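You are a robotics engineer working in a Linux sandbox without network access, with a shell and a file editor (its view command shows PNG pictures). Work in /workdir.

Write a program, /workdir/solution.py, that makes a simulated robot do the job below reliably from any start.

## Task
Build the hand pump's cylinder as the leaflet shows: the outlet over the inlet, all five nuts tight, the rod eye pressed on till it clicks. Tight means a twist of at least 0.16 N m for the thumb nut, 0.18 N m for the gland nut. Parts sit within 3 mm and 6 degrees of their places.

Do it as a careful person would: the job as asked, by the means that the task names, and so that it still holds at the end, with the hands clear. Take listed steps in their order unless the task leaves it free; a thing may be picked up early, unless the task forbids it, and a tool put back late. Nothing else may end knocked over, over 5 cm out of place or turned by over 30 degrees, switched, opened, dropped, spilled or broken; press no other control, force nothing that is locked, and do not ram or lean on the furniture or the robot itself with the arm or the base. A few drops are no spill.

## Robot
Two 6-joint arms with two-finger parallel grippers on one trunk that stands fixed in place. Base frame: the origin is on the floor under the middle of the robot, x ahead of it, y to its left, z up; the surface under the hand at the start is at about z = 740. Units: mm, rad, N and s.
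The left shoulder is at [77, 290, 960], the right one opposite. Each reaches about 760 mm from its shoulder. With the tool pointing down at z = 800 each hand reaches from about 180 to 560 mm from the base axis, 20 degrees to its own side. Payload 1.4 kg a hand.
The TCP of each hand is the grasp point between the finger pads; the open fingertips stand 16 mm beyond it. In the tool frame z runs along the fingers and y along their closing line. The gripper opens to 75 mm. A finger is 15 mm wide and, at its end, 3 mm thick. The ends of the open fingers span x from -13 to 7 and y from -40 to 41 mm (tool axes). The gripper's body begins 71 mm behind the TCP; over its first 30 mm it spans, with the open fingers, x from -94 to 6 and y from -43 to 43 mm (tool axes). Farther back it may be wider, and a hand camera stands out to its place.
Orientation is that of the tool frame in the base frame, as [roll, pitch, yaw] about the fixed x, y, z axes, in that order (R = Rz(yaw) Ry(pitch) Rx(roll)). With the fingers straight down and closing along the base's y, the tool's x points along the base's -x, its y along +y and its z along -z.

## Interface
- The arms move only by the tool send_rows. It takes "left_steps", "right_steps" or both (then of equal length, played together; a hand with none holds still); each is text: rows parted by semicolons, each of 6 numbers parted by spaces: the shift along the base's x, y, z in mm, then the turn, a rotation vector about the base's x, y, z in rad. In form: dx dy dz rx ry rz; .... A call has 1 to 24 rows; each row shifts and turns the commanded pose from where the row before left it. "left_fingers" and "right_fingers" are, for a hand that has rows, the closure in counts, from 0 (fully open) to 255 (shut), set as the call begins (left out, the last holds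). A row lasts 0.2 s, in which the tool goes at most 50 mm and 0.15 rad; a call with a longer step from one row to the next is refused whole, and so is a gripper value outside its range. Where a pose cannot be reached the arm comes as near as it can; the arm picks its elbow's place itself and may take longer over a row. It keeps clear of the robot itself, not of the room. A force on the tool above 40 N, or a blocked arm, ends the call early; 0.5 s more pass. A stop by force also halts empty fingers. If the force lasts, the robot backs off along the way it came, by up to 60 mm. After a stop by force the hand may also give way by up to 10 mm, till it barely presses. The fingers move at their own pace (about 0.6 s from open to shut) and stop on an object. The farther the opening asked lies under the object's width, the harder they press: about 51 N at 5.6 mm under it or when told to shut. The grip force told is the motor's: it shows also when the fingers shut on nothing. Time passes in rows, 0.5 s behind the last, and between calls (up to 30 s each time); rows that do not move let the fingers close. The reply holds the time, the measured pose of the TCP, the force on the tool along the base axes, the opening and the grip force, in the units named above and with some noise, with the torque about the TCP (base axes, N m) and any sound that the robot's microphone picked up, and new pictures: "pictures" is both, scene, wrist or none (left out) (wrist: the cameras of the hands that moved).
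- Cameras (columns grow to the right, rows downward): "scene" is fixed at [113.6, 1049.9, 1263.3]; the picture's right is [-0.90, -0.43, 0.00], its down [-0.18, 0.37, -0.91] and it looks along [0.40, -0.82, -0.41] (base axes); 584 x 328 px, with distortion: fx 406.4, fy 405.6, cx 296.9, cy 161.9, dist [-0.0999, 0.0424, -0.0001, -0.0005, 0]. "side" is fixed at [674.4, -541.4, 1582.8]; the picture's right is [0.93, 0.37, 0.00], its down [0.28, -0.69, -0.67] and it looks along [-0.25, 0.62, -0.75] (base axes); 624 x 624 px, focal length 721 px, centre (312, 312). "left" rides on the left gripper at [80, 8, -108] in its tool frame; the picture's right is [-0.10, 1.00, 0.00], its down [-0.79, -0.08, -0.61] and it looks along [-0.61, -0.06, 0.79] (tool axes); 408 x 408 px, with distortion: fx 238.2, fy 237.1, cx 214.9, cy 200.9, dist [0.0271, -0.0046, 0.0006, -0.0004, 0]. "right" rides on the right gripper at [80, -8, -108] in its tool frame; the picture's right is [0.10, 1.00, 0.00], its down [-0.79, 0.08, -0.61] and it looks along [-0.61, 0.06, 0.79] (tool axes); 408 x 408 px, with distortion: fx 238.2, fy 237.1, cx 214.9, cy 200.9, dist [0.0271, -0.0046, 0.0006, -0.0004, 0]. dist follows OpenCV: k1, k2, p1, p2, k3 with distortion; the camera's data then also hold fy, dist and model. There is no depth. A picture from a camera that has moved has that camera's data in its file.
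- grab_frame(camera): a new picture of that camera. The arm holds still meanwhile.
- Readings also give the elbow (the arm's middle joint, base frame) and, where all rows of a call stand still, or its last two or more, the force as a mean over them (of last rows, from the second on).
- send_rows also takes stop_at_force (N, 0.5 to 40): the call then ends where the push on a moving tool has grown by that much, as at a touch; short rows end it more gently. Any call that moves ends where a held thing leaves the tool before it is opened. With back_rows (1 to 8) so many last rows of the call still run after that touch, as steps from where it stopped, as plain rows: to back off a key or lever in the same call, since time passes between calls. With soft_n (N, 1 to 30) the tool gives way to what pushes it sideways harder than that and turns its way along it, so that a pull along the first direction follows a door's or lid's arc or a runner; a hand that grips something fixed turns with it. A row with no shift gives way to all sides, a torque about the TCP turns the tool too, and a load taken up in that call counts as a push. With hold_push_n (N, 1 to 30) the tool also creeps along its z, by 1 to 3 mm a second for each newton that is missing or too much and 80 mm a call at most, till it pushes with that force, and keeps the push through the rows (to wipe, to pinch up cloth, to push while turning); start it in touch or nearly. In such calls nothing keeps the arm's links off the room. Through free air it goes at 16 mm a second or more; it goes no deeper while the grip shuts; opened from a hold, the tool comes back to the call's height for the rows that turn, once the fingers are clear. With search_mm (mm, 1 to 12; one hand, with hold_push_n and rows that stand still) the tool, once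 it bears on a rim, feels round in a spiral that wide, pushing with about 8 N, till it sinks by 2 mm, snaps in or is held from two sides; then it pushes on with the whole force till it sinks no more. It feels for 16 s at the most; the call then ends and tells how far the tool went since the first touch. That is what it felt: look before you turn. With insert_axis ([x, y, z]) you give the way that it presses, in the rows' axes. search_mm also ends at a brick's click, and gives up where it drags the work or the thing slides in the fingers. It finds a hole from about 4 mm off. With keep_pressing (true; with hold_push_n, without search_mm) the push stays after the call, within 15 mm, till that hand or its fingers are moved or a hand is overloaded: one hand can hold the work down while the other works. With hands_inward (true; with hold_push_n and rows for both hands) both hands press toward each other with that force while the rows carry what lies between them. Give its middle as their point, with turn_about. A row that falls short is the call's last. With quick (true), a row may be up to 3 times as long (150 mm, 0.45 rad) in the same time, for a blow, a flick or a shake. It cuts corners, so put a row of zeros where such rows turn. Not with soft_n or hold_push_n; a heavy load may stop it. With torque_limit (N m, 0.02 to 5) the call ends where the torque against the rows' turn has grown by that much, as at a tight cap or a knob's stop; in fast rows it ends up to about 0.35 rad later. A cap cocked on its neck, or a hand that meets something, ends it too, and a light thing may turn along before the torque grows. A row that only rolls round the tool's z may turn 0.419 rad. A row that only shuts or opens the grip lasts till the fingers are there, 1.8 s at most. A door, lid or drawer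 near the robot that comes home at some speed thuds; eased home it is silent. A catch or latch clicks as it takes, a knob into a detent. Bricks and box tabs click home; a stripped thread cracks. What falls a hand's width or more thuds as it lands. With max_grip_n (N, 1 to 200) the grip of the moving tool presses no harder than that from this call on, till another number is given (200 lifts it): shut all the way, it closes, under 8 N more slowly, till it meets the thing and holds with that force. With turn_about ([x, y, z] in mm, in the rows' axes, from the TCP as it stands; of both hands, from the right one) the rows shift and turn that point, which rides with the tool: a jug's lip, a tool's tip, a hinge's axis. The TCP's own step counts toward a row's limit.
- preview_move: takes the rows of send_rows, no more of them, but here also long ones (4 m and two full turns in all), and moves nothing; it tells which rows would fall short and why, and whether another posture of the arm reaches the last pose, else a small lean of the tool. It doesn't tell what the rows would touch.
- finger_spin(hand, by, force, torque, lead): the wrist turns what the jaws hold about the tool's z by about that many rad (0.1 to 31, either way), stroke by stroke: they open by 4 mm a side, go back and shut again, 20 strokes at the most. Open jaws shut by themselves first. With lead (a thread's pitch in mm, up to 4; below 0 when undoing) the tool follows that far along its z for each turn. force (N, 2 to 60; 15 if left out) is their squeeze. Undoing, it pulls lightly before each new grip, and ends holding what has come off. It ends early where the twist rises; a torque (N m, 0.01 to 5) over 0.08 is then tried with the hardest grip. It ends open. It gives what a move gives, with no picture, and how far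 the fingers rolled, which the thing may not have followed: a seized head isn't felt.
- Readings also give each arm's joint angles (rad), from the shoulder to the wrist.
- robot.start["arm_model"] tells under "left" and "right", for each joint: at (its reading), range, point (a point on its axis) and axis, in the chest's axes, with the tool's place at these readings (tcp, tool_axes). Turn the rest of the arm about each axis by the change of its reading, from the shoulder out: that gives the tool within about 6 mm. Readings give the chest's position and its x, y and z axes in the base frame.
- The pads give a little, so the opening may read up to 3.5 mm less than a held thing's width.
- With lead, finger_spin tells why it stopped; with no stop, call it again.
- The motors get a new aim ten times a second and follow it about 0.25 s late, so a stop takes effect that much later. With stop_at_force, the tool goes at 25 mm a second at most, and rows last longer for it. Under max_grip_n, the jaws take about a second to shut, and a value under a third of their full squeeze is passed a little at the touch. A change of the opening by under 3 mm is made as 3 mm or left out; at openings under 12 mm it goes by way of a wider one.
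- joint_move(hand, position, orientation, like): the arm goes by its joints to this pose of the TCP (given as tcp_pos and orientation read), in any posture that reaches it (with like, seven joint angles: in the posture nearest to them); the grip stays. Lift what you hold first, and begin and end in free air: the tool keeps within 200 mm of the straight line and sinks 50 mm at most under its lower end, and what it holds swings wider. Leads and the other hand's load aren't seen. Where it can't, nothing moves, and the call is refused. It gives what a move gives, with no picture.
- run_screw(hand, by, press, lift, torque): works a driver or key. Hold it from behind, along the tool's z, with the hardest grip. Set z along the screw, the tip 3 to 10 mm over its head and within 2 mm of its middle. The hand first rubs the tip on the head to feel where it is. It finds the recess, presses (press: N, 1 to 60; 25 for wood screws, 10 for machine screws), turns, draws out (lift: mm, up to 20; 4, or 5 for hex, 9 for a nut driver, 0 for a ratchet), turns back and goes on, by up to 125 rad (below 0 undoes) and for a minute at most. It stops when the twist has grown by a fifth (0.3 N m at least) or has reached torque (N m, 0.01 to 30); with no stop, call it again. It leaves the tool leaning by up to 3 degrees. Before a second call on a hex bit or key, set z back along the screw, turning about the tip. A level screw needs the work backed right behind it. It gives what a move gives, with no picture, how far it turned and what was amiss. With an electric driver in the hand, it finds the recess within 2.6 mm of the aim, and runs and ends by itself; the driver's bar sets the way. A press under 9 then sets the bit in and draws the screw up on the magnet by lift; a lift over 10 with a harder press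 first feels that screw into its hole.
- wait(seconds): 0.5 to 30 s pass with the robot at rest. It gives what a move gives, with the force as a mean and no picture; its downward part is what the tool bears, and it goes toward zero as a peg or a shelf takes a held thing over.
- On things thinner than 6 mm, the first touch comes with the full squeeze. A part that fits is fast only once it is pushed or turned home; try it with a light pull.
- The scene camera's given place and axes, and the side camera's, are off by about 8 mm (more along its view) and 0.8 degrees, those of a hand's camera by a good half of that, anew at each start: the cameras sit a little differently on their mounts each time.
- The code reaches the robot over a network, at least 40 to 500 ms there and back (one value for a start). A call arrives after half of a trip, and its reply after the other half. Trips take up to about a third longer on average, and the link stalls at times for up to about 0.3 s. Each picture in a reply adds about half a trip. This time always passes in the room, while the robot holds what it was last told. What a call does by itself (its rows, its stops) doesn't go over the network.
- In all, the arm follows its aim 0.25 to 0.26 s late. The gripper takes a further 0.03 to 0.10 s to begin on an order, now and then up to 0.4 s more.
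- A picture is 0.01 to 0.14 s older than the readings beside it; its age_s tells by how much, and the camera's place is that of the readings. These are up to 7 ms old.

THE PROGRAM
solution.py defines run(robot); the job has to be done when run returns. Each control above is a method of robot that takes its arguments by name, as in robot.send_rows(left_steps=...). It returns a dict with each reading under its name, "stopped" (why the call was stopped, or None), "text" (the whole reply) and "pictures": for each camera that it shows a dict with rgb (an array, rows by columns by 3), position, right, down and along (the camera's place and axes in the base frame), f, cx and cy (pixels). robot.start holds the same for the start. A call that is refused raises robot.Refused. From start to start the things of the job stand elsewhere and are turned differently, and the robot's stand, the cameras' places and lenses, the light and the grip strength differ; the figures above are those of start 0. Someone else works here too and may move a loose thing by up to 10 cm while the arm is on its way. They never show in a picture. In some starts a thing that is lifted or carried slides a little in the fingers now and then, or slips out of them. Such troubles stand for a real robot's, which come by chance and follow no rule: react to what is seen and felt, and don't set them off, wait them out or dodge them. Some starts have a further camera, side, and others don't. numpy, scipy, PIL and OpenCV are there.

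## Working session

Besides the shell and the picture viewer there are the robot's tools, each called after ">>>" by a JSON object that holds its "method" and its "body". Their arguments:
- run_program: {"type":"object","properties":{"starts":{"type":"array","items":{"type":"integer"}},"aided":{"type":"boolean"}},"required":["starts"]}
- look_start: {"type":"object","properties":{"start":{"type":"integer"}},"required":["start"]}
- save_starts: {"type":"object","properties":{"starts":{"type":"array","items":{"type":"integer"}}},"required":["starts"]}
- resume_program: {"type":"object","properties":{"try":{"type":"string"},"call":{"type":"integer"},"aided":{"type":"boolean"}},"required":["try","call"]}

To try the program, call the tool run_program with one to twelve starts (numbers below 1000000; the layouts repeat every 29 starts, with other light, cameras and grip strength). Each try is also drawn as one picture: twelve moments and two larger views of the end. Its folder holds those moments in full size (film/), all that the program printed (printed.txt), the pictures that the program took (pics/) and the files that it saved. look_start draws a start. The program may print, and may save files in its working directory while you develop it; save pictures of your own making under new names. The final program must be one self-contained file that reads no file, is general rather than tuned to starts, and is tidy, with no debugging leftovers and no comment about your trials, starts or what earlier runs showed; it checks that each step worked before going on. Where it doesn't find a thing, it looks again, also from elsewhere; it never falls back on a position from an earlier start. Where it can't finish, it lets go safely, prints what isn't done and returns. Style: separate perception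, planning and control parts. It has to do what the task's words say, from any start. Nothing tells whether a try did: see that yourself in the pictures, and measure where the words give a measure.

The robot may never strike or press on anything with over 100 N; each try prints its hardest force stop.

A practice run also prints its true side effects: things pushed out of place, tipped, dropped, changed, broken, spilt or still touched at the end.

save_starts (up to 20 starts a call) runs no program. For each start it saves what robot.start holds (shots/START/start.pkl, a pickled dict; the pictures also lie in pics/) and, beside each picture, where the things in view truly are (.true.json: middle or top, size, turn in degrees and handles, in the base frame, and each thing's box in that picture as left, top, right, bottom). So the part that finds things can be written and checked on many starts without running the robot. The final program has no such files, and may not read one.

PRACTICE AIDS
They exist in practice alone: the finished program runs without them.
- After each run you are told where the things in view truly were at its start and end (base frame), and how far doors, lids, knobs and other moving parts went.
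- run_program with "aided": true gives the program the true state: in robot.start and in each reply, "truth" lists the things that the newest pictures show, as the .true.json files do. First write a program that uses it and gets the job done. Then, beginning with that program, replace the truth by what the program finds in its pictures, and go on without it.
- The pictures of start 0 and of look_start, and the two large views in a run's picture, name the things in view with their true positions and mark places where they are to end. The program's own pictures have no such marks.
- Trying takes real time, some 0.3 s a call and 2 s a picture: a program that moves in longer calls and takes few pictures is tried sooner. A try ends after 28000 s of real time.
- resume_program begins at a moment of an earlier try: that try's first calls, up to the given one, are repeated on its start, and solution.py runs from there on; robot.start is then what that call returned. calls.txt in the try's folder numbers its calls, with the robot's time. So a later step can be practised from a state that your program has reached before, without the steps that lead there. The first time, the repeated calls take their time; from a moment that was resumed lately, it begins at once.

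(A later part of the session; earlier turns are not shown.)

```bash
cd /workdir; cat src/c_estimate.py
```

```text
# ======================================================================================
# Perception: pictures, outlines laid on their edges, and the filter
# ======================================================================================

Reading = namedtuple("Reading", "joints slack width")  # slack: each joint's side of its backlash
Outline = namedtuple("Outline", "points directions")
Fit = namedtuple("Fit", "motion information pull quality count surprise")
DIRECTIONS = 12


def sample(image, pixels):
    pixels = pixels.astype(np.float32)
    return cv2.remap(image, pixels[..., 0], pixels[..., 1], cv2.INTER_LINEAR, borderMode=cv2.BORDER_REPLICATE)


class View:
    """A hand camera's picture with the readings that go with it."""

    def __init__(self, hand, picture, reading):
        self.hand, self.reading, self.rgb = hand, reading, np.asarray(picture["rgb"])
        self.focal = np.array([picture["f"], picture.get("fy", picture["f"])])
        self.centre = np.array([picture["cx"], picture["cy"]])
        self.distortion = np.array(picture.get("dist", np.zeros(5)), float)
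        self.size = np.array(self.rgb.shape[1::-1])
        self.smooth = cv2.GaussianBlur(self.rgb.astype(np.float32), (0, 0), 0.6)
        self.grain = float(np.median(self.contrast(self.smooth[:, 1:], self.smooth[:, :-1])))
        self._maps = None

    @staticmethod
    def contrast(a, b):
        return norm(a - b) / ((a + b).mean(-1) / 2 + 25)

    def strength(self, contrast):
        """From 0 for the picture's grain to 1 for a clear edge."""
        return np.clip((contrast - 1.5 * self.grain) / (0.07 + 1.5 * self.grain), 0, 1)

    def pixels(self, camera, points):
        local = (points - origin(camera)) @ axes(camera)
        depth = np.maximum(local[..., 2], 1)
        x, y = local[..., 0] / depth, local[..., 1] / depth
        r = np.minimum(x * x + y * y, 3)
        k1, k2, p1, p2, k3 = self.distortion
        gain = 1 + r * (k1 + r * (k2 + r * k3))
        bent = np.stack([x * gain + 2 * p1 * x * y + p2 * (r + 2 * x * x),
                         y * gain + p1 * (r + 2 * y * y) + 2 * p2 * x * y], -1)
        return bent * self.focal + self.centre

    def on_plane(self, camera, pixels, z):
        """Where the rays of these pixels meet the level plane at height z."""
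        matrix = np.array([[self.focal[0], 0, self.centre[0]], [0, self.focal[1], self.centre[1]], [0, 0, 1]])
        flat = cv2.undistortPoints(np.array(pixels, float).reshape(-1, 1, 2), matrix, self.distortion)[:, 0]
        rays = np.c_[flat, np.ones(len(flat))] @ axes(camera).T
        return origin(camera) + rays * ((z - camera[2, 3]) / np.minimum(rays[:, 2], -1e-3))[:, None]

    def past_hand(self, mount):
        """Which pixels the view's own hand leaves free."""
        free = np.ones(self.rgb.shape[:2], np.uint8)
        fingers = [(solid.corners + EY * self.reading.width / 2) * [1, side, 1]
                   for solid in FINGER_SOLIDS for side in (1, -1)]
        for corners in fingers + [PALM.corners]:
            cv2.fillConvexPoly(free, cv2.convexHull(self.pixels(mount, corners).astype(np.int32)), 0)
        return ndimage.binary_erosion(free, iterations=5)

    def inside(self, pixels, border=4):
        return ((pixels > border) & (pixels < self.size - 1 - border)).all(-1)

    def projected(self, camera, outline):
        """An outline's pixels, and the normals to it in the picture."""
        pixels = self.pixels(camera, outline.points)
        along = unit(self.pixels(camera, outline.points + 0.1 * outline.directions) - pixels)
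        return pixels, np.c_[along[:, 1], -along[:, 0]]

    def flow(self, camera, points, pivot):
        """How the points' pixels move with a small motion about the pivot: n x 2 x 6."""
        here = self.pixels(camera, points)
        shift = np.stack([(self.pixels(camera, points + 0.01 * e) - here) / 0.01 for e in np.eye(3)], -1)
        return np.concatenate([shift, -shift @ skew(points - pivot)], -1)

    def edge_maps(self):
        """For each direction of a normal, how well an edge with that normal passes each pixel."""
        if self._maps is None:
            image = cv2.GaussianBlur(self.smooth, (0, 0), 0.7)
            level = image.mean(2, keepdims=True) + 25
            gx, gy = (cv2.Sobel(image, -1, *order) / 6 / level for order in ((1, 0), (0, 1)))
            angles = np.arange(DIRECTIONS) * np.pi / DIRECTIONS
            slopes = np.stack([norm(gx * np.cos(a) + gy * np.sin(a)) for a in angles])
            alignment = (slopes / (slopes.max(0) + 1e-6)) ** 4
            self._maps = (255 * self.strength(slopes) * alignment).astype(np.uint8)
        return self._maps

    def edge_evidence(self, pixels, normals):
        """From 0 to 1, how well an edge with each normal passes each pixel."""
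        slot = np.round(np.arctan2(normals[..., 1], normals[..., 0]) / np.pi * DIRECTIONS).astype(int)
        at = np.clip(np.round(pixels).astype(int), 0, self.size - 1)
        return self.edge_maps()[slot % DIRECTIONS, at[..., 1], at[..., 0]] / 255

    def glint(self, pixels):
        """How clearly a small round highlight lies on one of these pixels."""
        grey = np.log(self.smooth.mean(2) + 25)
        xx, xy, yy = (ndimage.gaussian_filter(grey, 1.5, order) for order in ((0, 2), (1, 1), (2, 0)))
        return sample(-(xx + yy) / 2 - np.hypot((xx - yy) / 2, xy), pixels[None]).max()

    def nearest_edges(self, pixels, normals, reach):
        """For each pixel the offset along its normal to the likeliest edge, and that edge's strength."""
        steps = np.arange(-reach - 1, reach + 1.01, 0.5)
        grid = pixels[:, None] + normals[:, None] * steps[:, None]
        along = np.c_[-normals[:, 1], normals[:, 0]][:, None]
        profile = sum(sample(self.smooth, grid + k * along) for k in (-1, 0, 1)) / 3
        slope = norm(profile[:, 2:] - profile[:, :-2])
        contrast = self.contrast(profile[:, 2:], profile[:, :-2])[:, 1:-1]
        peak = (slope[:, 1:-1] >= slope[:, :-2]) & (slope[:, 1:-1] > slope[:, 2:])
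        merit = peak * np.minimum(contrast, 0.3) ** 0.7 * np.exp(-0.5 * (steps[2:-2] / (0.6 * reach)) ** 2)
        row, best = np.arange(len(pixels)), merit.argmax(1)
        a, b, c = (slope[row, best + k] for k in range(3))
        offset = steps[2:-2][best] + 0.25 * (a - c) / np.minimum(a - 2 * b + c, -1e-6)
        strength = self.strength(contrast[row, best]) * (merit[row, best] > 0)
        return np.where(strength > 0, offset, 0), strength


def bare_outline(view, camera, shapes, T, spacing):
    """The outline of shapes at a pose with nothing else in the way, a point every so many pixels."""
    eye = apply(inverse(T), origin(camera))
    pieces = [shape.edges(eye, max(norm(eye), 90) / view.focal[0] * spacing) for shape in shapes]
    points, directions = joined(pieces)
    source = np.repeat(np.arange(len(pieces)), [len(piece[0]) for piece in pieces])
    shown = np.ones(len(points), bool)
    for k, shape in enumerate(shapes if len(shapes) > 1 else ()):
        shown &= (source == k) | ~shape.hides(points, eye, -0.4)
    return Outline(apply(T, points[shown]), directions[shown] @ axes(T).T)


def moved(outline, pivot, motion):
    R = turn(motion[3:])
    return Outline((outline.points - pivot) @ R.T + pivot + motion[:3], outline.directions @ R.T)


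def coarse_motions(view, camera, outline, pivot, spread, count, budget=6000):
    """The best few motions of an outline on a grid that covers three sigmas of the spread."""
    every = 1 + len(outline.points) // 150
    outline = Outline(outline.points[::every], outline.directions[::every])
    pixels, normals = view.projected(camera, outline)
    values, vectors = np.linalg.eigh(spread)
    root = vectors * np.sqrt(np.maximum(values, 0))
    flow = view.flow(camera, outline.points, pivot) @ root
    across = (flow * normals[..., None]).sum(1)
    values, vectors = np.linalg.eigh(across.T @ across / len(across))
    sigma, cell = np.sqrt(np.maximum(values, 1e-9)), 0.9
    while np.prod(2 * (3.2 * sigma // cell) + 1) > 2 * budget:
        cell *= 1.1
    ticks = [np.arange(-(3.2 * s // cell), 3.2 * s // cell + 1) * cell / s for s in sigma]
    grid = np.stack(np.meshgrid(*ticks), -1).reshape(-1, 6)
    grid = grid[norm(grid) < 3.6]
    shifts = (grid @ vectors.T @ flow.reshape(-1, 6).T).reshape(len(grid), -1, 2)
    score = view.edge_evidence(pixels + shifts, normals).mean(1) - 0.008 * (grid ** 2).sum(1)
    motions = []
    while len(motions) < count and np.isfinite(score.max()):
        best = score.argmax()
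        motions.append(root @ vectors @ grid[best])
        score[norm((grid - grid[best]) * sigma) < 2.5 * cell] = -np.inf
    return motions


def refined(view, camera, outline, pivot, spread, motion):
    """Lays an outline on the nearest edges, starting from a motion; the spread is the prior."""
    prior = np.linalg.inv(spread + np.diag([1e-4] * 3 + [1e-9] * 3))
    for reach in (3.5, 2.5, 2.0, 1.5):
        here = moved(outline, pivot, motion)
        pixels, normals = view.projected(camera, here)
        offset, strength = view.nearest_edges(pixels, normals, reach)
        J = (view.flow(camera, here.points, pivot + motion[:3]) * normals[..., None]).sum(1)
        step = np.zeros(6)
        for _ in range(4):
            weight = strength / (1 + ((offset - J @ step) / (0.3 * reach)) ** 2) / 0.6 ** 2
            information, pull = J.T @ (J * weight[:, None]), J.T @ (weight * (offset + J @ motion))
            step = np.linalg.solve(information + prior, pull) - motion
        motion = motion + step
    quality = np.mean(strength * np.exp(-0.5 * ((offset - J @ step) / 0.7) ** 2))
    return Fit(motion, information, pull, quality, len(offset), motion @ prior @ motion)


def variances(shift, tilt, spin):
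    return np.diag(np.r_[shift * np.ones(3), tilt * np.ones(2), spin] ** 2)


def is_good(fit, kind):
    """Whether a fit shows its part; the clear barrel and the shiny ball have faint outlines."""
    least = {"barrel": 0.17, "ball": 0.3, None: 0.55}.get(kind, 0.38)
    return fit is not None and fit.surprise < 25 and fit.quality > least


class Calibration:
    """How an arm truly stands, given what its motors read."""

    BASE, OFFSET, LOCAL, BACKLASH, SAG, MOUNT = (slice(6 * k, 6 * k + 6) for k in range(6))
    STRETCH = slice(36, 38)  # as the elbow straightens: the share of the base's error that is lost, and a shift outward
    PASSING = np.r_[LOCAL, STRETCH]  # these hold only near the present posture
    MEAN = np.r_[np.zeros(4), -0.015, np.zeros(13), -0.0031, -0.0005, -0.0003, -0.0011, -0.0022, -0.0016,
                 0, 0.0006, 0.0002, 0.0065, 0.005, 0, np.zeros(8)]
    SIGMA = np.r_[15, 13, 7, 0.004, 0.01, 0.004, 0.012, 0.012, 0.012, 0.045, 0.035, 0.035,
                  np.full(6, 0.0016), np.full(6, 0.0008), 1e-5, 0.0006, 0.0006, 0.0025, 0.002, 1e-5,
                  6, 5, 6, 0.005, 0.005, 0.005, 0.8, 8]

    def __init__(self, hand, slots, mount):
        self.hand, self.slots, self.nominal_mount = hand, slots, mount
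        self.values = self.MEAN.copy()
        self.last_joints = np.zeros(6)

    def base(self):
        centre = pose(arm_base(self.hand))
        return nudged(centre, self.values[self.BASE]) @ inverse(centre)

    def mount(self):
        return nudged(self.nominal_mount, self.values[self.MOUNT])

    def offsets(self, q, slack):
        v = self.values
        return (v[self.OFFSET] + v[self.LOCAL] + v[self.BACKLASH] * slack
                + v[self.SAG] * gravity_torque(self.hand, q))

    def stretch_shifts(self, q):
        shifts = np.broadcast_arrays(self.values[:3] * [1, 1, 0], about(EZ, -SIDE[self.hand] * q[..., 0]) @ EX)
        return np.clip((1.15 - q[..., 2, None, None]) / 0.7, 0, 1) * np.stack(shifts, -1)

    def tool(self, q, slack=0.0):
        """The tool's true pose at these readings."""
        T = self.base() @ forward(self.hand, q + self.offsets(q, slack))
        return shifted(T, self.stretch_shifts(q) @ self.values[self.STRETCH])

    def joints(self, T):
        """The readings at which the tool truly has this pose, with the backlash at its middle."""
        T = inverse(self.base()) @ T
        shift = self.stretch_shifts(joints_for(self.hand, T)) @ self.values[self.STRETCH]
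        q = joints_for(self.hand, shifted(T, -shift))
        return q - self.offsets(q - self.values[self.OFFSET], 0.0)

    def nearest_joints(self, T, guess):
        """The readings within the limits that bring the tool nearest to a pose, its place first."""
        low, high = np.maximum(JOINT_LOW + 0.005, [-9, -9, 0.45, -9, -9, -9]), JOINT_HIGH - 0.005
        return least_squares(lambda q: motion_between(self.tool(q), T) * [1, 1, 1, 40, 40, 40],
                             np.clip(guess, low + 1e-4, high - 1e-4), bounds=(low, high), max_nfev=20).x

    def tool_gradient(self, reading):
        """How the tool's true pose changes with the values."""
        q = reading.joints
        J = jacobian(self.hand, q + self.offsets(q, reading.slack))
        return np.hstack([lever(origin(forward(self.hand, q)) - arm_base(self.hand)), J, J, J * reading.slack,
                          J * gravity_torque(self.hand, q), np.zeros((6, 6)),
                          np.r_[self.stretch_shifts(q), np.zeros((3, 2))]])


class Thing:
    """A part with its pose in the frame of its carrier: a hand's name, another thing, or None."""

    def __init__(self, kind, slots):
        self.kind, self.slots, self.shapes, self.surface = kind, slots, SHAPES[kind], SURFACE[kind]
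        self.carrier, self.local = None, pose()
        self.score, self.misses = 1.0, 0  # how sure its finding was; in how many views in a row it was not there


class World:
    """A Kalman filter over both arms' errors and the poses of all things."""

    ARM_SLOTS, MOST_THINGS = len(Calibration.MEAN), 20

    def __init__(self, mounts):
        self.arms = {hand: Calibration(hand, slice(i * self.ARM_SLOTS, (i + 1) * self.ARM_SLOTS), mounts[hand])
                     for i, hand in enumerate(SIDE)}
        self.things, self.readings = [], {}
        self.fixtures = []  # solids in the base frame that must not be touched
        self.table_room = np.zeros(GRID.shape[:2])  # each cell's distance from the table's edge
        self.pegs = []  # the places of the seals' rests on the board
        self.covariance = np.zeros((2 * self.ARM_SLOTS + 6 * self.MOST_THINGS,) * 2)
        for arm in self.arms.values():
            self.forget(arm.slots, np.diag(arm.SIGMA ** 2))

    def anchor(self):
        """In the posture that the arms begin in, their errors all but cancel at the fingertips."""
        information = np.diag(np.array([3.0, 5.0, 1.8]) ** -2)
        for hand in self.arms:
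            tip = origin(self.pose_of(hand))
            read = origin(forward(hand, self.readings[hand].joints))
            self.correct(self.gradient(hand, tip)[:3], information, information @ (read - tip))

    def forget(self, slots, covariance):
        self.covariance[slots, :] = self.covariance[:, slots] = 0
        self.covariance[slots, slots] = covariance

    def add(self, kind, T, shift, tilt, spin=0.0):
        used = {thing.slots.start for thing in self.things}
        start = next(s for s in range(2 * self.ARM_SLOTS, len(self.covariance), 6) if s not in used)
        self.things.append(Thing(kind, slice(start, start + 6)))
        self.place(self.things[-1], T, shift, tilt, spin)
        return self.things[-1]

    def remove(self, thing):
        self.things.remove(thing)

    def place(self, thing, T, shift, tilt, spin=0.0, carrier=None):
        """Sets a pose anew; the sigmas are along and about the carrier's axes."""
        thing.carrier, thing.local, thing.misses = carrier, T, 0
        self.forget(thing.slots, variances(shift, tilt, spin))

    def loosen(self, thing, shift, tilt=0.0, spin=0.0):
        self.covariance[thing.slots, thing.slots] += variances(shift, tilt, spin)

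    def every(self, kind):
        return [thing for thing in self.things if thing.kind == kind]

    def the(self, kind):
        return self.every(kind)[0]

    def held_by(self, hand):
        return [thing for thing in self.things if thing.carrier == hand]

    def loose(self):
        """The parts that lie about and are still to be built in."""
        return [thing for thing in self.held_by(None) if thing.kind not in ("board", "foot")]

    def missing(self):
        return [kind for kind in dict.fromkeys(PARTS) if len(self.every(kind)) < PARTS.count(kind)]

    def middle_of(self, thing):
        return apply(self.pose_of(thing), MIDDLE[thing.kind])

    def off_board(self, points):
        """How far points lie outside the board's outline; negative inside."""
        board = self.the("board").local
        return (abs(((points - origin(board)) @ axes(board))[..., :2]) - [115, 95]).max(-1)

    def room_at(self, points):
        return self.table_room[cell_of(points)]

    def rack(self):
        """Points that cover the rests of the seals on the board."""
        return np.vstack([np.zeros((0, 3))] + self.pegs)

    def shows(self, view, point):
        """Whether a point lies well within a view, with neither the hand nor a thing before it."""
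        camera, into = self.camera_of(view), inverse(self.arms[view.hand].tool(*view.reading[:2]))
        hidden = FingerPair(view.reading.width).hides(apply(into, point[None]), apply(into, origin(camera)), 10.0)[0]
        return view.inside(view.pixels(camera, point), 35) and not hidden and not self.screened(point, origin(camera))

    def screened(self, point, eye):
        """Whether something that is not at a point hides it from an eye."""
        start = point + 30 * unit(eye - point)
        for thing in self.things:
            into = inverse(self.pose_of(thing))
            if any(shape.hides(apply(into, start[None]), apply(into, eye), 4.0)[0] for shape in thing.shapes):
                return True
        return False

    def floor_under(self, points):
        return TABLE + BOARD_TOP * (self.off_board(points) < 0)

    def resting(self, kind, R, places):
        """The poses of a part, so turned, that lies on the table or the board with its middle over the places."""
        offsets = (SURFACE[kind] - MIDDLE[kind]) @ R.T
        height = (self.floor_under(places[..., None, :] + 0.9 * offsets) - offsets[:, 2]).max(-1)
        return pose(places * [1, 1, 0] + height[..., None] * EZ - R @ MIDDLE[kind], R)

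    def note(self, hand, reading):
        """Takes a new reading; what was learnt of an arm's local error fades as it moves on."""
        arm, self.readings[hand] = self.arms[hand], reading
        keep = np.exp(-0.05 - norm(reading.joints - arm.last_joints) / 0.8)
        local = np.arange(arm.slots.start, arm.slots.stop)[arm.PASSING]
        arm.last_joints = reading.joints
        arm.values[arm.PASSING] *= keep
        self.covariance[local, :] *= keep
        self.covariance[:, local] *= keep
        self.covariance[local, local] += (1 - keep ** 2) * arm.SIGMA[arm.PASSING] ** 2

    def pose_of(self, body):
        """The pose of a thing, of a hand's tool, or of the base (None)."""
        if isinstance(body, Thing):
            return self.pose_of(body.carrier) @ body.local
        return pose() if body is None else self.arms[body].tool(*self.readings[body][:2])

    def camera_of(self, view):
        arm = self.arms[view.hand]
        return arm.tool(*view.reading[:2]) @ arm.mount()

    def gradient(self, body, pivot):
        """How a body moves about the pivot with the filter's state."""
        G = np.zeros((6, len(self.covariance)))
        if isinstance(body, Thing):
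            G = self.gradient(body.carrier, pivot)
            into_base = np.kron(np.eye(2), axes(self.pose_of(body.carrier)))
            G[:, body.slots] += lever(pivot - origin(self.pose_of(body))) @ into_base
        elif body is not None:
            arm = self.arms[body]
            G[:, arm.slots] = lever(pivot - origin(self.pose_of(body))) @ arm.tool_gradient(self.readings[body])
        return G

    def gradient_in_view(self, view, body, pivot):
        """The same, as the view's camera sees it."""
        arm, G = self.arms[view.hand], self.gradient(body, pivot) - self.gradient(view.hand, pivot)
        into_base = np.kron(np.eye(2), axes(self.pose_of(view.hand)))
        G[:, arm.slots][:, arm.MOUNT] -= lever(pivot - origin(self.camera_of(view))) @ into_base
        return G

    def outline(self, view, shapes, T, own=None, spacing=3.5):
        """The outline of shapes at a pose, without what the fingers or other things hide."""
        camera, tool = self.camera_of(view), self.arms[view.hand].tool(*view.reading[:2])
        points, directions = bare_outline(view, camera, shapes, T, spacing)
        shown = view.inside(view.pixels(camera, points))
        points, directions = points[shown], directions[shown]
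        screens = [(thing.shapes, self.pose_of(thing), 0.8 if thing.carrier == view.hand else -0.8)
                   for thing in self.things if thing is not own]
        screens.append(([FingerPair(view.reading.width)], tool, 0.3 if own in self.held_by(view.hand) else 1.5))
        for screen, frame, grow in screens if own != view.hand else screens[:-1]:
            into = inverse(frame)
            for shape in screen if len(points) else ():
                shown = ~shape.hides(apply(into, points), apply(into, origin(camera)), grow)
                points, directions = points[shown], directions[shown]
        return Outline(points, directions)

    def match(self, view, shapes, T, spread, own=None, tries=2):
        """The best fit of shapes near a pose, or None if too little of them is in sight."""
        camera, outline = self.camera_of(view), self.outline(view, shapes, T, own)
        if len(outline.points) < 10:
            return None
        fits = []
        for motion in coarse_motions(view, camera, outline, origin(T), spread, tries):
            if norm(motion[:3]) + 50 * norm(motion[3:]) > 3:
                there = self.outline(view, shapes, nudged(T, motion), own)
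                outline = moved(there, origin(T) + motion[:3], -motion)
            if len(outline.points) >= 10:
                fits.append(refined(view, camera, outline, origin(T), spread, motion))
        return max(fits, key=lambda fit: fit.quality - 0.006 * fit.surprise, default=None)

    def correct(self, G, information, pull):
        """The filter's update for a measurement of G times the state's error."""
        cross = self.covariance @ G.T
        gain = cross @ np.linalg.inv(np.eye(len(G)) + information @ G @ cross)
        self.covariance -= gain @ information @ cross.T
        self.covariance = (self.covariance + self.covariance.T) / 2
        change = gain @ pull
        for arm in self.arms.values():
            arm.values += change[arm.slots]
        for thing in self.things:
            thing.local = nudged(thing.local, change[thing.slots])

    def spread(self, view, body):
        """How a body in a view moves with the filter's state, and how finely any picture can place it."""
        size = np.ptp(body.surface, axis=0).max() / 2 if isinstance(body, Thing) else 200.0
        pivot = origin(self.pose_of(body))
        sight = pivot - origin(self.camera_of(view))
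        pixel = norm(sight) / view.focal[0]
        blur = np.diag([(0.1 + 0.15 * pixel) ** 2] * 3 + [(0.002 + 0.3 * pixel / size) ** 2] * 3)
        blur[:3, :3] += np.outer(sight, sight) * (0.3 * pixel / size) ** 2
        return self.gradient_in_view(view, body, pivot), blur

    def measure(self, view, body):
        """Fits a thing (or the hand's own fingers) in a view, and learns from a good fit."""
        shapes, kind = (body.shapes, body.kind) if isinstance(body, Thing) else ([FingerPair(view.reading.width)], None)
        G, blur = self.spread(view, body)
        fit = self.match(view, shapes, self.pose_of(body), G @ self.covariance @ G.T + blur, body)
        if is_good(fit, kind):
            damping = np.linalg.inv(np.eye(6) + fit.information @ blur)
            self.correct(G, damping @ fit.information, damping @ fit.pull)
        return fit

    def follow(self, view, thing, shift, tilt, spin, least=0):
        """Seeks a thing more widely; if it fits clearly better elsewhere, it has slid or been pushed there."""
        T, carrier = self.pose_of(thing), self.pose_of(thing.carrier)
        G, blur = self.spread(view, thing)
        spread, into_base = G @ self.covariance @ G.T + blur, np.kron(np.eye(2), axes(carrier))
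        near = self.match(view, thing.shapes, T, spread, thing)
        if near and near.count > least and not (near.quality > 0.72 and near.surprise < 12):
            wide = self.match(view, thing.shapes, T, spread + into_base @ variances(shift, tilt, spin) @ into_base.T, thing, 4)
            if is_good(wide, thing.kind) and wide.count > 0.7 * near.count and (
                    wide.quality > near.quality + 0.12 - 0.003 * near.surprise + 1.5 / wide.count):
                log("   moved", thing.kind, wide.motion, near.quality, near.surprise, wide.quality)
                thing.local = inverse(carrier) @ nudged(T, wide.motion)
                self.loosen(thing, *(np.multiply(sigma, 0.5) for sigma in (shift, tilt, spin)))

    def choose(self, view, thing, poses, shift, tilt):
        """Sets a thing to the best fit near any of these poses on its carrier, if one is good."""
        carrier, before = self.pose_of(thing.carrier), thing.local
        self.place(thing, before, shift, tilt, carrier=thing.carrier)
        G, blur = self.spread(view, thing)
        fits = [(self.match(view, thing.shapes, carrier @ T, G @ self.covariance @ G.T + blur, thing, 1), T)
                for T in poses]
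        fits = [(fit, T) for fit, T in fits if is_good(fit, thing.kind)]
        if fits:
            fit, T = max(fits, key=lambda pair: pair[0].quality - 0.004 * pair[0].surprise)
            thing.local = inverse(carrier) @ nudged(carrier @ T, fit.motion)
            log("   chose", fit.quality, fit.surprise, origin(thing.local), np.degrees(tilt_of(thing.local)), thing.local[:2, 2])

    def reverse(self, view, thing):
        """Turns a loose thing end for end if a view shows it better so; gives whether it did."""
        G, blur = self.spread(view, thing)
        spread = G @ self.covariance @ G.T + blur + variances(0.8, 0.02, 0.02)
        poses = thing.local, end_for_end(thing.kind, thing.local)
        fits = [self.match(view, thing.shapes, T, spread, thing) for T in poses]
        better = all(fits) and fits[1].quality > fits[0].quality + 0.04
        thing.local = poses[int(better)]
        return better

    def observe(self, view):
        """Learns from all things in a view, the large and near ones first; gives their fits."""
        self.note(view.hand, view.reading)
        if not self.held_by(view.hand):
            self.measure(view, view.hand)
        camera, fits = self.camera_of(view), {}
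        distance = {thing: norm(self.middle_of(thing) - origin(camera))
                    for thing in self.things if thing.kind != "lump"}
        for thing in sorted(distance, key=lambda thing: distance[thing] / np.ptp(thing.surface, axis=0).max()):
            if thing.carrier == view.hand and view.inside(view.pixels(camera, origin(self.pose_of(thing))), 15):
                swings = thing.kind == "barrel seal"  # it is held by its wall
                self.follow(view, thing, [2.5, 0.3 + 0.3 * swings, 2.5 + 1.5 * swings], [0.01 + 0.1 * swings, 0.1], 0.01)
            elif thing.kind == "foot" and distance[thing] < 350:
                self.follow(view, thing, [3, 3, 0], 0, 0.06, 100)
            if distance[thing] < 200 + 6 * np.ptp(thing.surface, axis=0).max():
                fit = fits[thing] = self.measure(view, thing)
                if fit and fit.count > 25:
                    thing.misses = thing.misses + 1 if fit.quality < 0.15 else 0
        return fits
```

```bash
cd /workdir; sed -n 130,268p src/b_models.py
```

```text
    def distance(self, points):
        return (points @ self.planes[:, :3].T + self.planes[:, 3]).max(1)

    def surface(self, step):
        ridges = joined(along_segment(self.corners[i], self.corners[j], step) for i, j, _ in self.ridges)
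        return np.vstack([self.corners, ridges[0]])


def block(xs, ys, zs):
    return Solid(list(itertools.product(xs, ys, zs)))


def ring(radius, z, place=(0, 0, 0)):
    """The rim of a hole in a flat face."""
    return Tube(radius, z, z, frame=pose(place), opaque=False, rims=(False, True))


def pipe(height):
    return Tube(5.6, 45, 70, frame=pose(height * EZ, about(EY, np.pi / 2)), rims=(False, True))


# Each part's frame lies in the middle of its underside, with z up as it is built in.
# The pipes of the foot and of the head point along x.
ROD_PLACES = np.array([[34.0, 34, 0], [-34, 34, 0], [-34, -34, 0], [34, -34, 0]])
PLATE_TOP, BOSS_TOP, ROD_TOP, PISTON_TOP, HEAD_PLATE, BOARD_TOP = 22.9, 44.0, 168.0, 206.5, 18.8, 12.0
EYE_RING = pose(23.6 * EZ, about(EX, np.pi / 2))
SHAPES = {
    "foot": [block((-44.5, 44.5), (-44.5, 44.5), (0.5, PLATE_TOP)), Tube(22.5, PLATE_TOP, 42.5), pipe(13.0),
             Tube(20.9, 42.5, BOSS_TOP, 10.0, rims=(False, True))]
    + [Tube(2.8, PLATE_TOP, ROD_TOP, frame=pose(place)) for place in ROD_PLACES],
    "ball": [Ball(9.2)],
    "barrel seal": [Tube(28.4, 0, 4, 23.0)],
    "barrel": [Tube(26.7, 0, 115, 23.0, opaque=False)],
    "piston": [Tube(22.4, 0, 15), Tube(4.7, 15, 163)],
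    "disc": [Tube(19.0, 0, 4, 5.5)],
    "head": [block((-45, 45), (-45, 45), (5, HEAD_PLATE)), Tube(9.8, HEAD_PLATE, 35, 5.6), Tube(22.3, 0, 5), pipe(11.8)]
    + [ring(4.0, HEAD_PLATE, place) for place in ROD_PLACES],
    "thumb nut": [Tube(11.1, 4, 14, 2.9), Tube(6.5, 0, 4, 2.9, rims=(True, False))],
    "gland seal": [Tube(9.8, 0, 5, 5.6)],
    "gland nut": [Tube(14.4, 0, 17), ring(5.2, 17), ring(11.1, 0)],
    "buffer": [Tube(11.8, 0, 10, 5.2)],
    "eye": [Tube(9.0, 0, 14.3), Tube(8.1, -4.4, 4.4, 3.8, frame=EYE_RING), ring(5.0, 0)],
    "lump": [Tube(16.0, 0, 18)],  # stands in for a small part that is taken anyhow
    "board": [block((-115, 115), (-95, 95), (0, BOARD_TOP))],
}
PARTS = ["foot", "head", "piston", "barrel", "ball", "barrel seal", "disc", "gland seal", "gland nut", "buffer",
         "eye"] + 4 * ["thumb nut"]
LARGE, SEALS = PARTS[:4], ("barrel seal", "disc", "gland seal")
NUTS = ("thumb nut", "gland nut")
TWO_WAY = SEALS + ("barrel", "buffer")  # alike at both ends
KEYED, DROPPED = ("foot", "head"), ("ball", "barrel seal")  # not round; let go above their places
# The angles between a part's axis and the vertical at which it rests on a flat top.
RESTS = {"barrel": (0, 90), "piston": (0, 97), "buffer": (0, 90), "thumb nut": (0, 90, 180),
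         "gland nut": (0, 90, 180), "eye": (0, 90)}
# The least and the most of a part's two tints and of its brightness against its surroundings.
COLOURS = {"ball": ((0, 0, -0.7), (0.15, 0.3, 0.1)), "barrel seal": ((0.7, 0, -0.4), (1.3, 0.35, 0.7)),
           "disc": ((-0.8, -0.9, -0.3), (-0.3, -0.4, 0.7)), "gland seal": ((-1.1, 0.3, -0.7), (-0.25, 0.8, 0.3)),
           "buffer": ((-0.1, -0.1, -2.2), (0.15, 0.2, -0.8)), "thumb nut": ((0.15, 0.65, -1), (0.5, 1.7, 0.7)),
           "gland nut": ((0, -0.05, -0.8), (0.2, 0.5, 0.5)), "eye": ((0.2, 0.9, -0.2), (0.4, 2.2, 0.6)),
           "barrel": ((-0.1, -0.05, -0.3), (-0.02, 0.08, 0.05))}
# The heights of a part's underside over the foot's: where it is clear above the pump, where it meets an
# opening or a rod's end, where it is let go and where it then rests. Then the hardest push that it gets,
# and the price of holding it at a slant.
Seat = namedtuple("Seat", "above entry release rest push slant")
SEATS = {
    "ball": Seat(185, 0, 50, 23, 0, 0),
    "barrel seal": Seat(185, 0, 120, 37, 0, 8),
    "barrel": Seat(185, BOSS_TOP, 27, 27, 26, 4),
    "piston": Seat(185, 142, 44.8, 44.8, 14, 2),
    "disc": Seat(222, PISTON_TOP, 185, 60, 6, 5),
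    "head": Seat(222, PISTON_TOP - 5, 138.5, 138, 11, 4),
    "thumb nut": Seat(184, ROD_TOP, 164, 164, 3, 5),
    "gland seal": Seat(222, PISTON_TOP, 177, 177, 22, 6),
    "gland nut": Seat(222, 193, 169.5, 169.5, 16, 5),
    "buffer": Seat(222, PISTON_TOP, 183, 183, 25, 6),
    "eye": Seat(222, PISTON_TOP, 196, 196, 30, 8),
}
# How the barrel's seal may come to lie: level round the boss, askew round it, or hanging on its top.
SEAL_POSES = [pose(z * EZ) for z in range(24, 42, 3)] + [
    pose(R=about(EZ, np.radians(azimuth))) @ pose([x, 0, z], about(EY, tilt))
    for x, z, tilt, step in ((0, 31, 0.2, 45), (0, 36, 0.2, 45), (4.5, 39, 0.55, 20), (9, 39, 0.56, 20))
    for azimuth in range(0, 360, step)]
LEAFLET_WIDTH, LEAFLET_SECTION = 420.0, ((-6, 0), (92, 270), (200, 0))
SURFACE = {kind: np.vstack([shape.surface(7.0) for shape in shapes]) for kind, shapes in SHAPES.items()}
MIDDLE = {kind: EZ * points[:, 2].max() / 2 for kind, points in SURFACE.items()}


def end_for_end(kind, T):
    return T @ pose(2 * MIDDLE[kind], about(EX, np.pi))


# A finger's section at each level z of the tool frame: x of its back and front, and its thickness.
FINGER = np.array([[16.0, -6, 5, 2.7], [2, -18.6, 5, 5.2], [-11, -30, 5, 7.6],
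                   [-40, -58, 5.3, 19.5], [-55, -88, 6, 24]])
# The line of a finger that its own camera sees against the background; y counts from the pad.
FINGER_LINE = np.array([[-47.0, 2.0, -29.6], [-18.6, 0.15, 1.9], [-5.6, 0.1, 15.8], [4.3, 0.15, 16.1],
                        [4.95, 2.7, 16.5], [5.1, 7.6, -11.3], [5.3, 22.3, -47.2]])
FINGER_SOLIDS = [Solid([(x, y, z) for z, back, front, thick in FINGER[i:i + 2]
                        for x in (back, front) for y in (0, thick)]) for i in range(len(FINGER) - 1)]
PALM = block((-94, 7), (-70, 70), (-110, -55))
MOUNTS = {"left": pose([79.3, 7.8, -108.1], turn(np.array([-0.4965, -0.5472, 1.6017]))),
          "right": pose([79.3, -9.0, -108.0], turn(np.array([-0.5336, -0.4836, 1.4156])))}


@lru_cache(maxsize=None)
def hand_spheres(hand, width):
    """The hand as spheres in the tool frame: rows of x, y, z and radius."""
    rows = []
    for z in np.r_[16:-12:-4.0, -15:-56:-5.0]:
        back, front, thick = (np.interp(-z, -FINGER[:, 0], FINGER[:, k]) for k in (1, 2, 3))
        xs, ys = np.linspace(back, front, int((front - back) / 5) + 2), np.linspace(0, thick, int(thick / 4.5) + 2)
        rows += [(x, side * (width / 2 + y), z, 0) for x in xs for y in ys for side in (1, -1)
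                 if x in (back, front) or y in (0, thick)]
    half = max(46, width / 2 + 25)
    rows += [(x, y, z, 6) for x in np.linspace(-88, 0, 11) for y in np.linspace(6 - half, half - 6, 11)
             for z in (-62, -76, -90) if z == -62 or x in (-88, 0) or abs(y) > half - 7]
    rows += [(-45, 0, z, 34) for z in (-105, -130, -155, -180)]
    rows += [(x, 8 * SIDE[hand], -122, 9) for x in range(0, 70, 12)] + [(83, 8 * SIDE[hand], -116, 17)]
    return np.array(rows, float)


class FingerPair:
    """Both fingers at some opening, as the hand's own camera sees them."""

    def __init__(self, width):
        self.width = width

    def edges(self, eye, step):
        lines = [(FINGER_LINE + EY * self.width / 2) * [1, side, 1] for side in (1, -1)]
        return joined(along_segment(a, b, step / 3 if norm(b - a) < 13 else step)
                      for line in lines for a, b in zip(line, line[1:]))

    def hides(self, points, eye, grow):
        hidden = PALM.hides(points, eye, grow)
        for side, solid in itertools.product((1, -1), FINGER_SOLIDS):
            mirror, gap = np.array([1, side, 1]), EY * self.width / 2
            hidden |= solid.hides(points * mirror - gap, eye * mirror - gap, grow)
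        return hidden
```

```bash
cd /workdir/exp; cat lg.sh q20.py tr.py tt.py; cat lib.py | head -40; python q20.py barrel '041' 400
```

```text
#!/bin/sh
awk -v a=$2 -v b=$3 '$1>=a && $1<=b' /workdir/runs/$1/log.txt | grep -v "  force [0-9]" | sed 's/  */ /g' | cut -c1-${4:-130}
import re,sys,glob
kind=sys.argv[1]
for f in sorted(glob.glob(f'/workdir/runs/{sys.argv[2]}_start*/log.txt')):
    L=open(f).read()
    for part in re.split(r'=====',L):
        if f"fit ('{kind}'" in part[:30]:
            o=[]
            for l in part.split('\n'):
                m=re.match(r' *\d+ +(line|press|drive) \[ *(\S+) +(\S+) +(\S+?) *\] \[ *(\S+) +(\S+?) *\]',l)
                if m: o.append({'line':'L','press':'p','drive':'W'}[m[1]]+f'{float(m[4]):.0f}')
                elif ' rod ' in l: o.append('|')
                elif ' miss ' in l and o: o.append('.')
                elif '!!' in l: o.append('!'+l.split('!!')[1][4:30])
            print(f.split('/')[-2][:3]+'_'+f.split('/')[-2][9:],' '.join(o).replace('. .','..').replace('. .','..')[:int(sys.argv[3])])
"""tr.py run from to kind : estimate against truth, in the foot's frame"""
from show import *
run,a,b,kind=sys.argv[1],int(sys.argv[2]),int(sys.argv[3]),sys.argv[4].replace('_',' ');F=None
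for r in records(run):
    T=true_things(r[6]);F=next((P for k,P,t in T if k=='foot'),F)
    if not a<=r[0]<=b: continue
    W,v=world_of(r);tool=origin(W.pose_of(v.hand));f=W.the('foot').local
    if not W.every(kind): continue
    th=min(W.every(kind),key=lambda t:norm(W.middle_of(t)-tool));e=inverse(f)@W.pose_of(th)
    c=[(inverse(F)@P,t) for k,P,t in T if k==kind]
    s=''
    if c: P,t=min(c,key=lambda x:norm(origin(x[0])-origin(e)));s=f"true {origin(P).round(1)} tilt {t['tilt']} yaw {np.degrees(yaw_of(P)):.0f}"
    print(r[0],'est',origin(e).round(1),np.degrees(e[:2,2]).round(1),f'yaw {np.degrees(yaw_of(e)):.1f}',th.fit and round(th.fit[0],2),s,f'w{v.reading.width}')
"""tt.py run from to step kinds.. : truth in the foot's frame"""
from show import *
run,a,b,st=sys.argv[1],int(sys.argv[2]),int(sys.argv[3]),int(sys.argv[4]);F=None;last=None;n=0
for r in records(run):
    T=true_things(r[6]);F=next((P for k,P,t in T if k=='foot'),F)
    if not a<=r[0]<=b: continue
    s=' | '.join(f"{k[:7]} {origin(inverse(F)@P).round().astype(int)} t{t['tilt']}".replace('  ',' ') for kind in sys.argv[5:] for k,P,t in T if k==kind.replace('_',' ') and norm(origin(inverse(F)@P)[:2])<90)
    if s!=last:
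        if n%st==0: print(r[0],s)
        n+=1
    last=s
import sys,pickle,glob,time,json,os
for _f in sorted(glob.glob('/workdir/src/*.py')): exec(compile(open(_f).read(),_f,'exec'))
from PIL import Image
np.set_printoptions(precision=2,suppress=True,linewidth=170)
NAME={'valve ball':'ball','barrel seal':'barrel seal','clear barrel':'barrel','pump piston':'piston','valve disc':'disc','cylinder head':'head','gland seal':'gland seal','rubber buffer':'buffer','thumb nut':'thumb nut','gland nut':'gland nut','rod eye':'eye','cylinder foot':'foot','parts board':'board'}
def true_things(truth):
    out=[]
    for t in truth:
        k=NAME.get(t['name'])
        if not k: continue
        T=pose([*t['centre'][:2],t['foot_top_z'][0]],about(EZ,np.radians(t['yaw'])))
        if k=='board': T[2,3]=740
        if k in('foot','head'): T=T@pose([-12.5,0,0])
        if not any(o[0]==k and norm(origin(o[1])-origin(T))<.1 for o in out): out.append((k,T,t))
    return out
def shot_truth(s): return true_things([t for f in glob.glob(f'/workdir/shots/{s}/pics/*.true.json') for t in json.load(open(f))['things']])
def sheet(ims,cols,name='/workdir/v/a.png'):
    h=max(i.shape[0] for i in ims);w=max(i.shape[1] for i in ims);W=np.zeros((h*((len(ims)+cols-1)//cols),w*cols,3),np.uint8)
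    for i,im in enumerate(ims): W[(i//cols)*h:(i//cols)*h+im.shape[0],(i%cols)*w:(i%cols)*w+im.shape[1]]=im
    Image.fromarray(W).save(name)
def overlay(W,v,k=2,gamma=.7,fingers=True):
    im=cv2.resize((255*(v.rgb/255.)**gamma).astype(np.uint8),None,fx=k,fy=k,interpolation=cv2.INTER_CUBIC);cam=W.camera_of(v)
    for t in W.things+[v.hand]*fingers:
        o=W.outline(v,t.shapes if t!=v.hand else [FingerPair(v.reading.width)],W.pose_of(t),t)
        for u in v.pixels(cam,o.points): cv2.circle(im,tuple((((u+.5)*k-.5)*16).astype(int)),10,(0,255,0),-1,cv2.LINE_AA,4)
    return im
def read_pose(o,h): return pose(o[h+'_tcp_pos'],Rotation.from_euler('xyz',o[h+'_orientation']).as_matrix())
041_13 L41 p41 p40 p40 p37 p32 p28 p28 p28
041_16 L41 p40 p40 p39 p39 p33 p28 p28 p28
041_17 L45 L46 . L46 L46 .... L45 p44 W44 W43 ... L43 p43 W43 W43 ... L43 p42 W42 W42 .. L45 p45 W45 W42 . L42 p39 p39 p39 p38 p32 p28 p28 p28
041_20 L46 p44 W44 W44 . L44 p40 p40 p40 p39 p39 p36 p32 p29 p28 p28
041_21 L40 p37 p37 p36 p30 p29 p28 p28 p28
041_22 L46 L46 .... L45 p45 W46 W45 .. L45 p45 W45 W45 .... L45 p44 W44 W44 ...... L44 p37 p37 p37 p36 p33 p28 p28 p28
041_23 L45 p44 W44 W44 . L44 p41 p42 p41 p40 p37 p31 p28 p28 p28 p28
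041_24 L45 L47 . L45 L47 ....... L46 p47 W48 W46 .... L44 p43 W43 W43 . L43 p40 p40 p40 p38 p34 p29 p29 p28 p28
041_25 L45 p45 W45 W45 .. L44 p44 W44 W44 .... L44 p44 W44 W44 .... L44 p43 W43 W43 . L45 p45 W43 W43 ..... L43 p35 p35 p35 p35 p29 p28 p28
041_26 ! barrel slipped out of the . ! barrel slipped out of the .. L47 L48 . L45 L47 .... L49 p43 W45 p42 W47 W43 ..... L43 p42 W43 W42 ... L43 p42 p42 p42 p42 p42 p40 p41 p41 p43 p46 W60 p63 p61 p52 p51 p49 p49 p49 p49 p54 ! barrel was stopped on its ...... L42 p45 W44 W44 .. L44 p44 W44 W44 . L44 p43 W44 W43 . L44 p43 W43 W44 .... L43 p43 W43 W43 .... L43 p43 W43 W43 ... L43 p43 W43 W43 ... L43 p43 W4
041_27 ! left arm was stopped on i ! barrel slipped out of the ! barrel was not found. ! barrel was not found. ! barrel was not found.
041_28 L46 p44 W44 W44 ... L45 p43 W43 W43 ..... L43 p40 p40 p40 p40 p36 p30 p28 p28 p28
```

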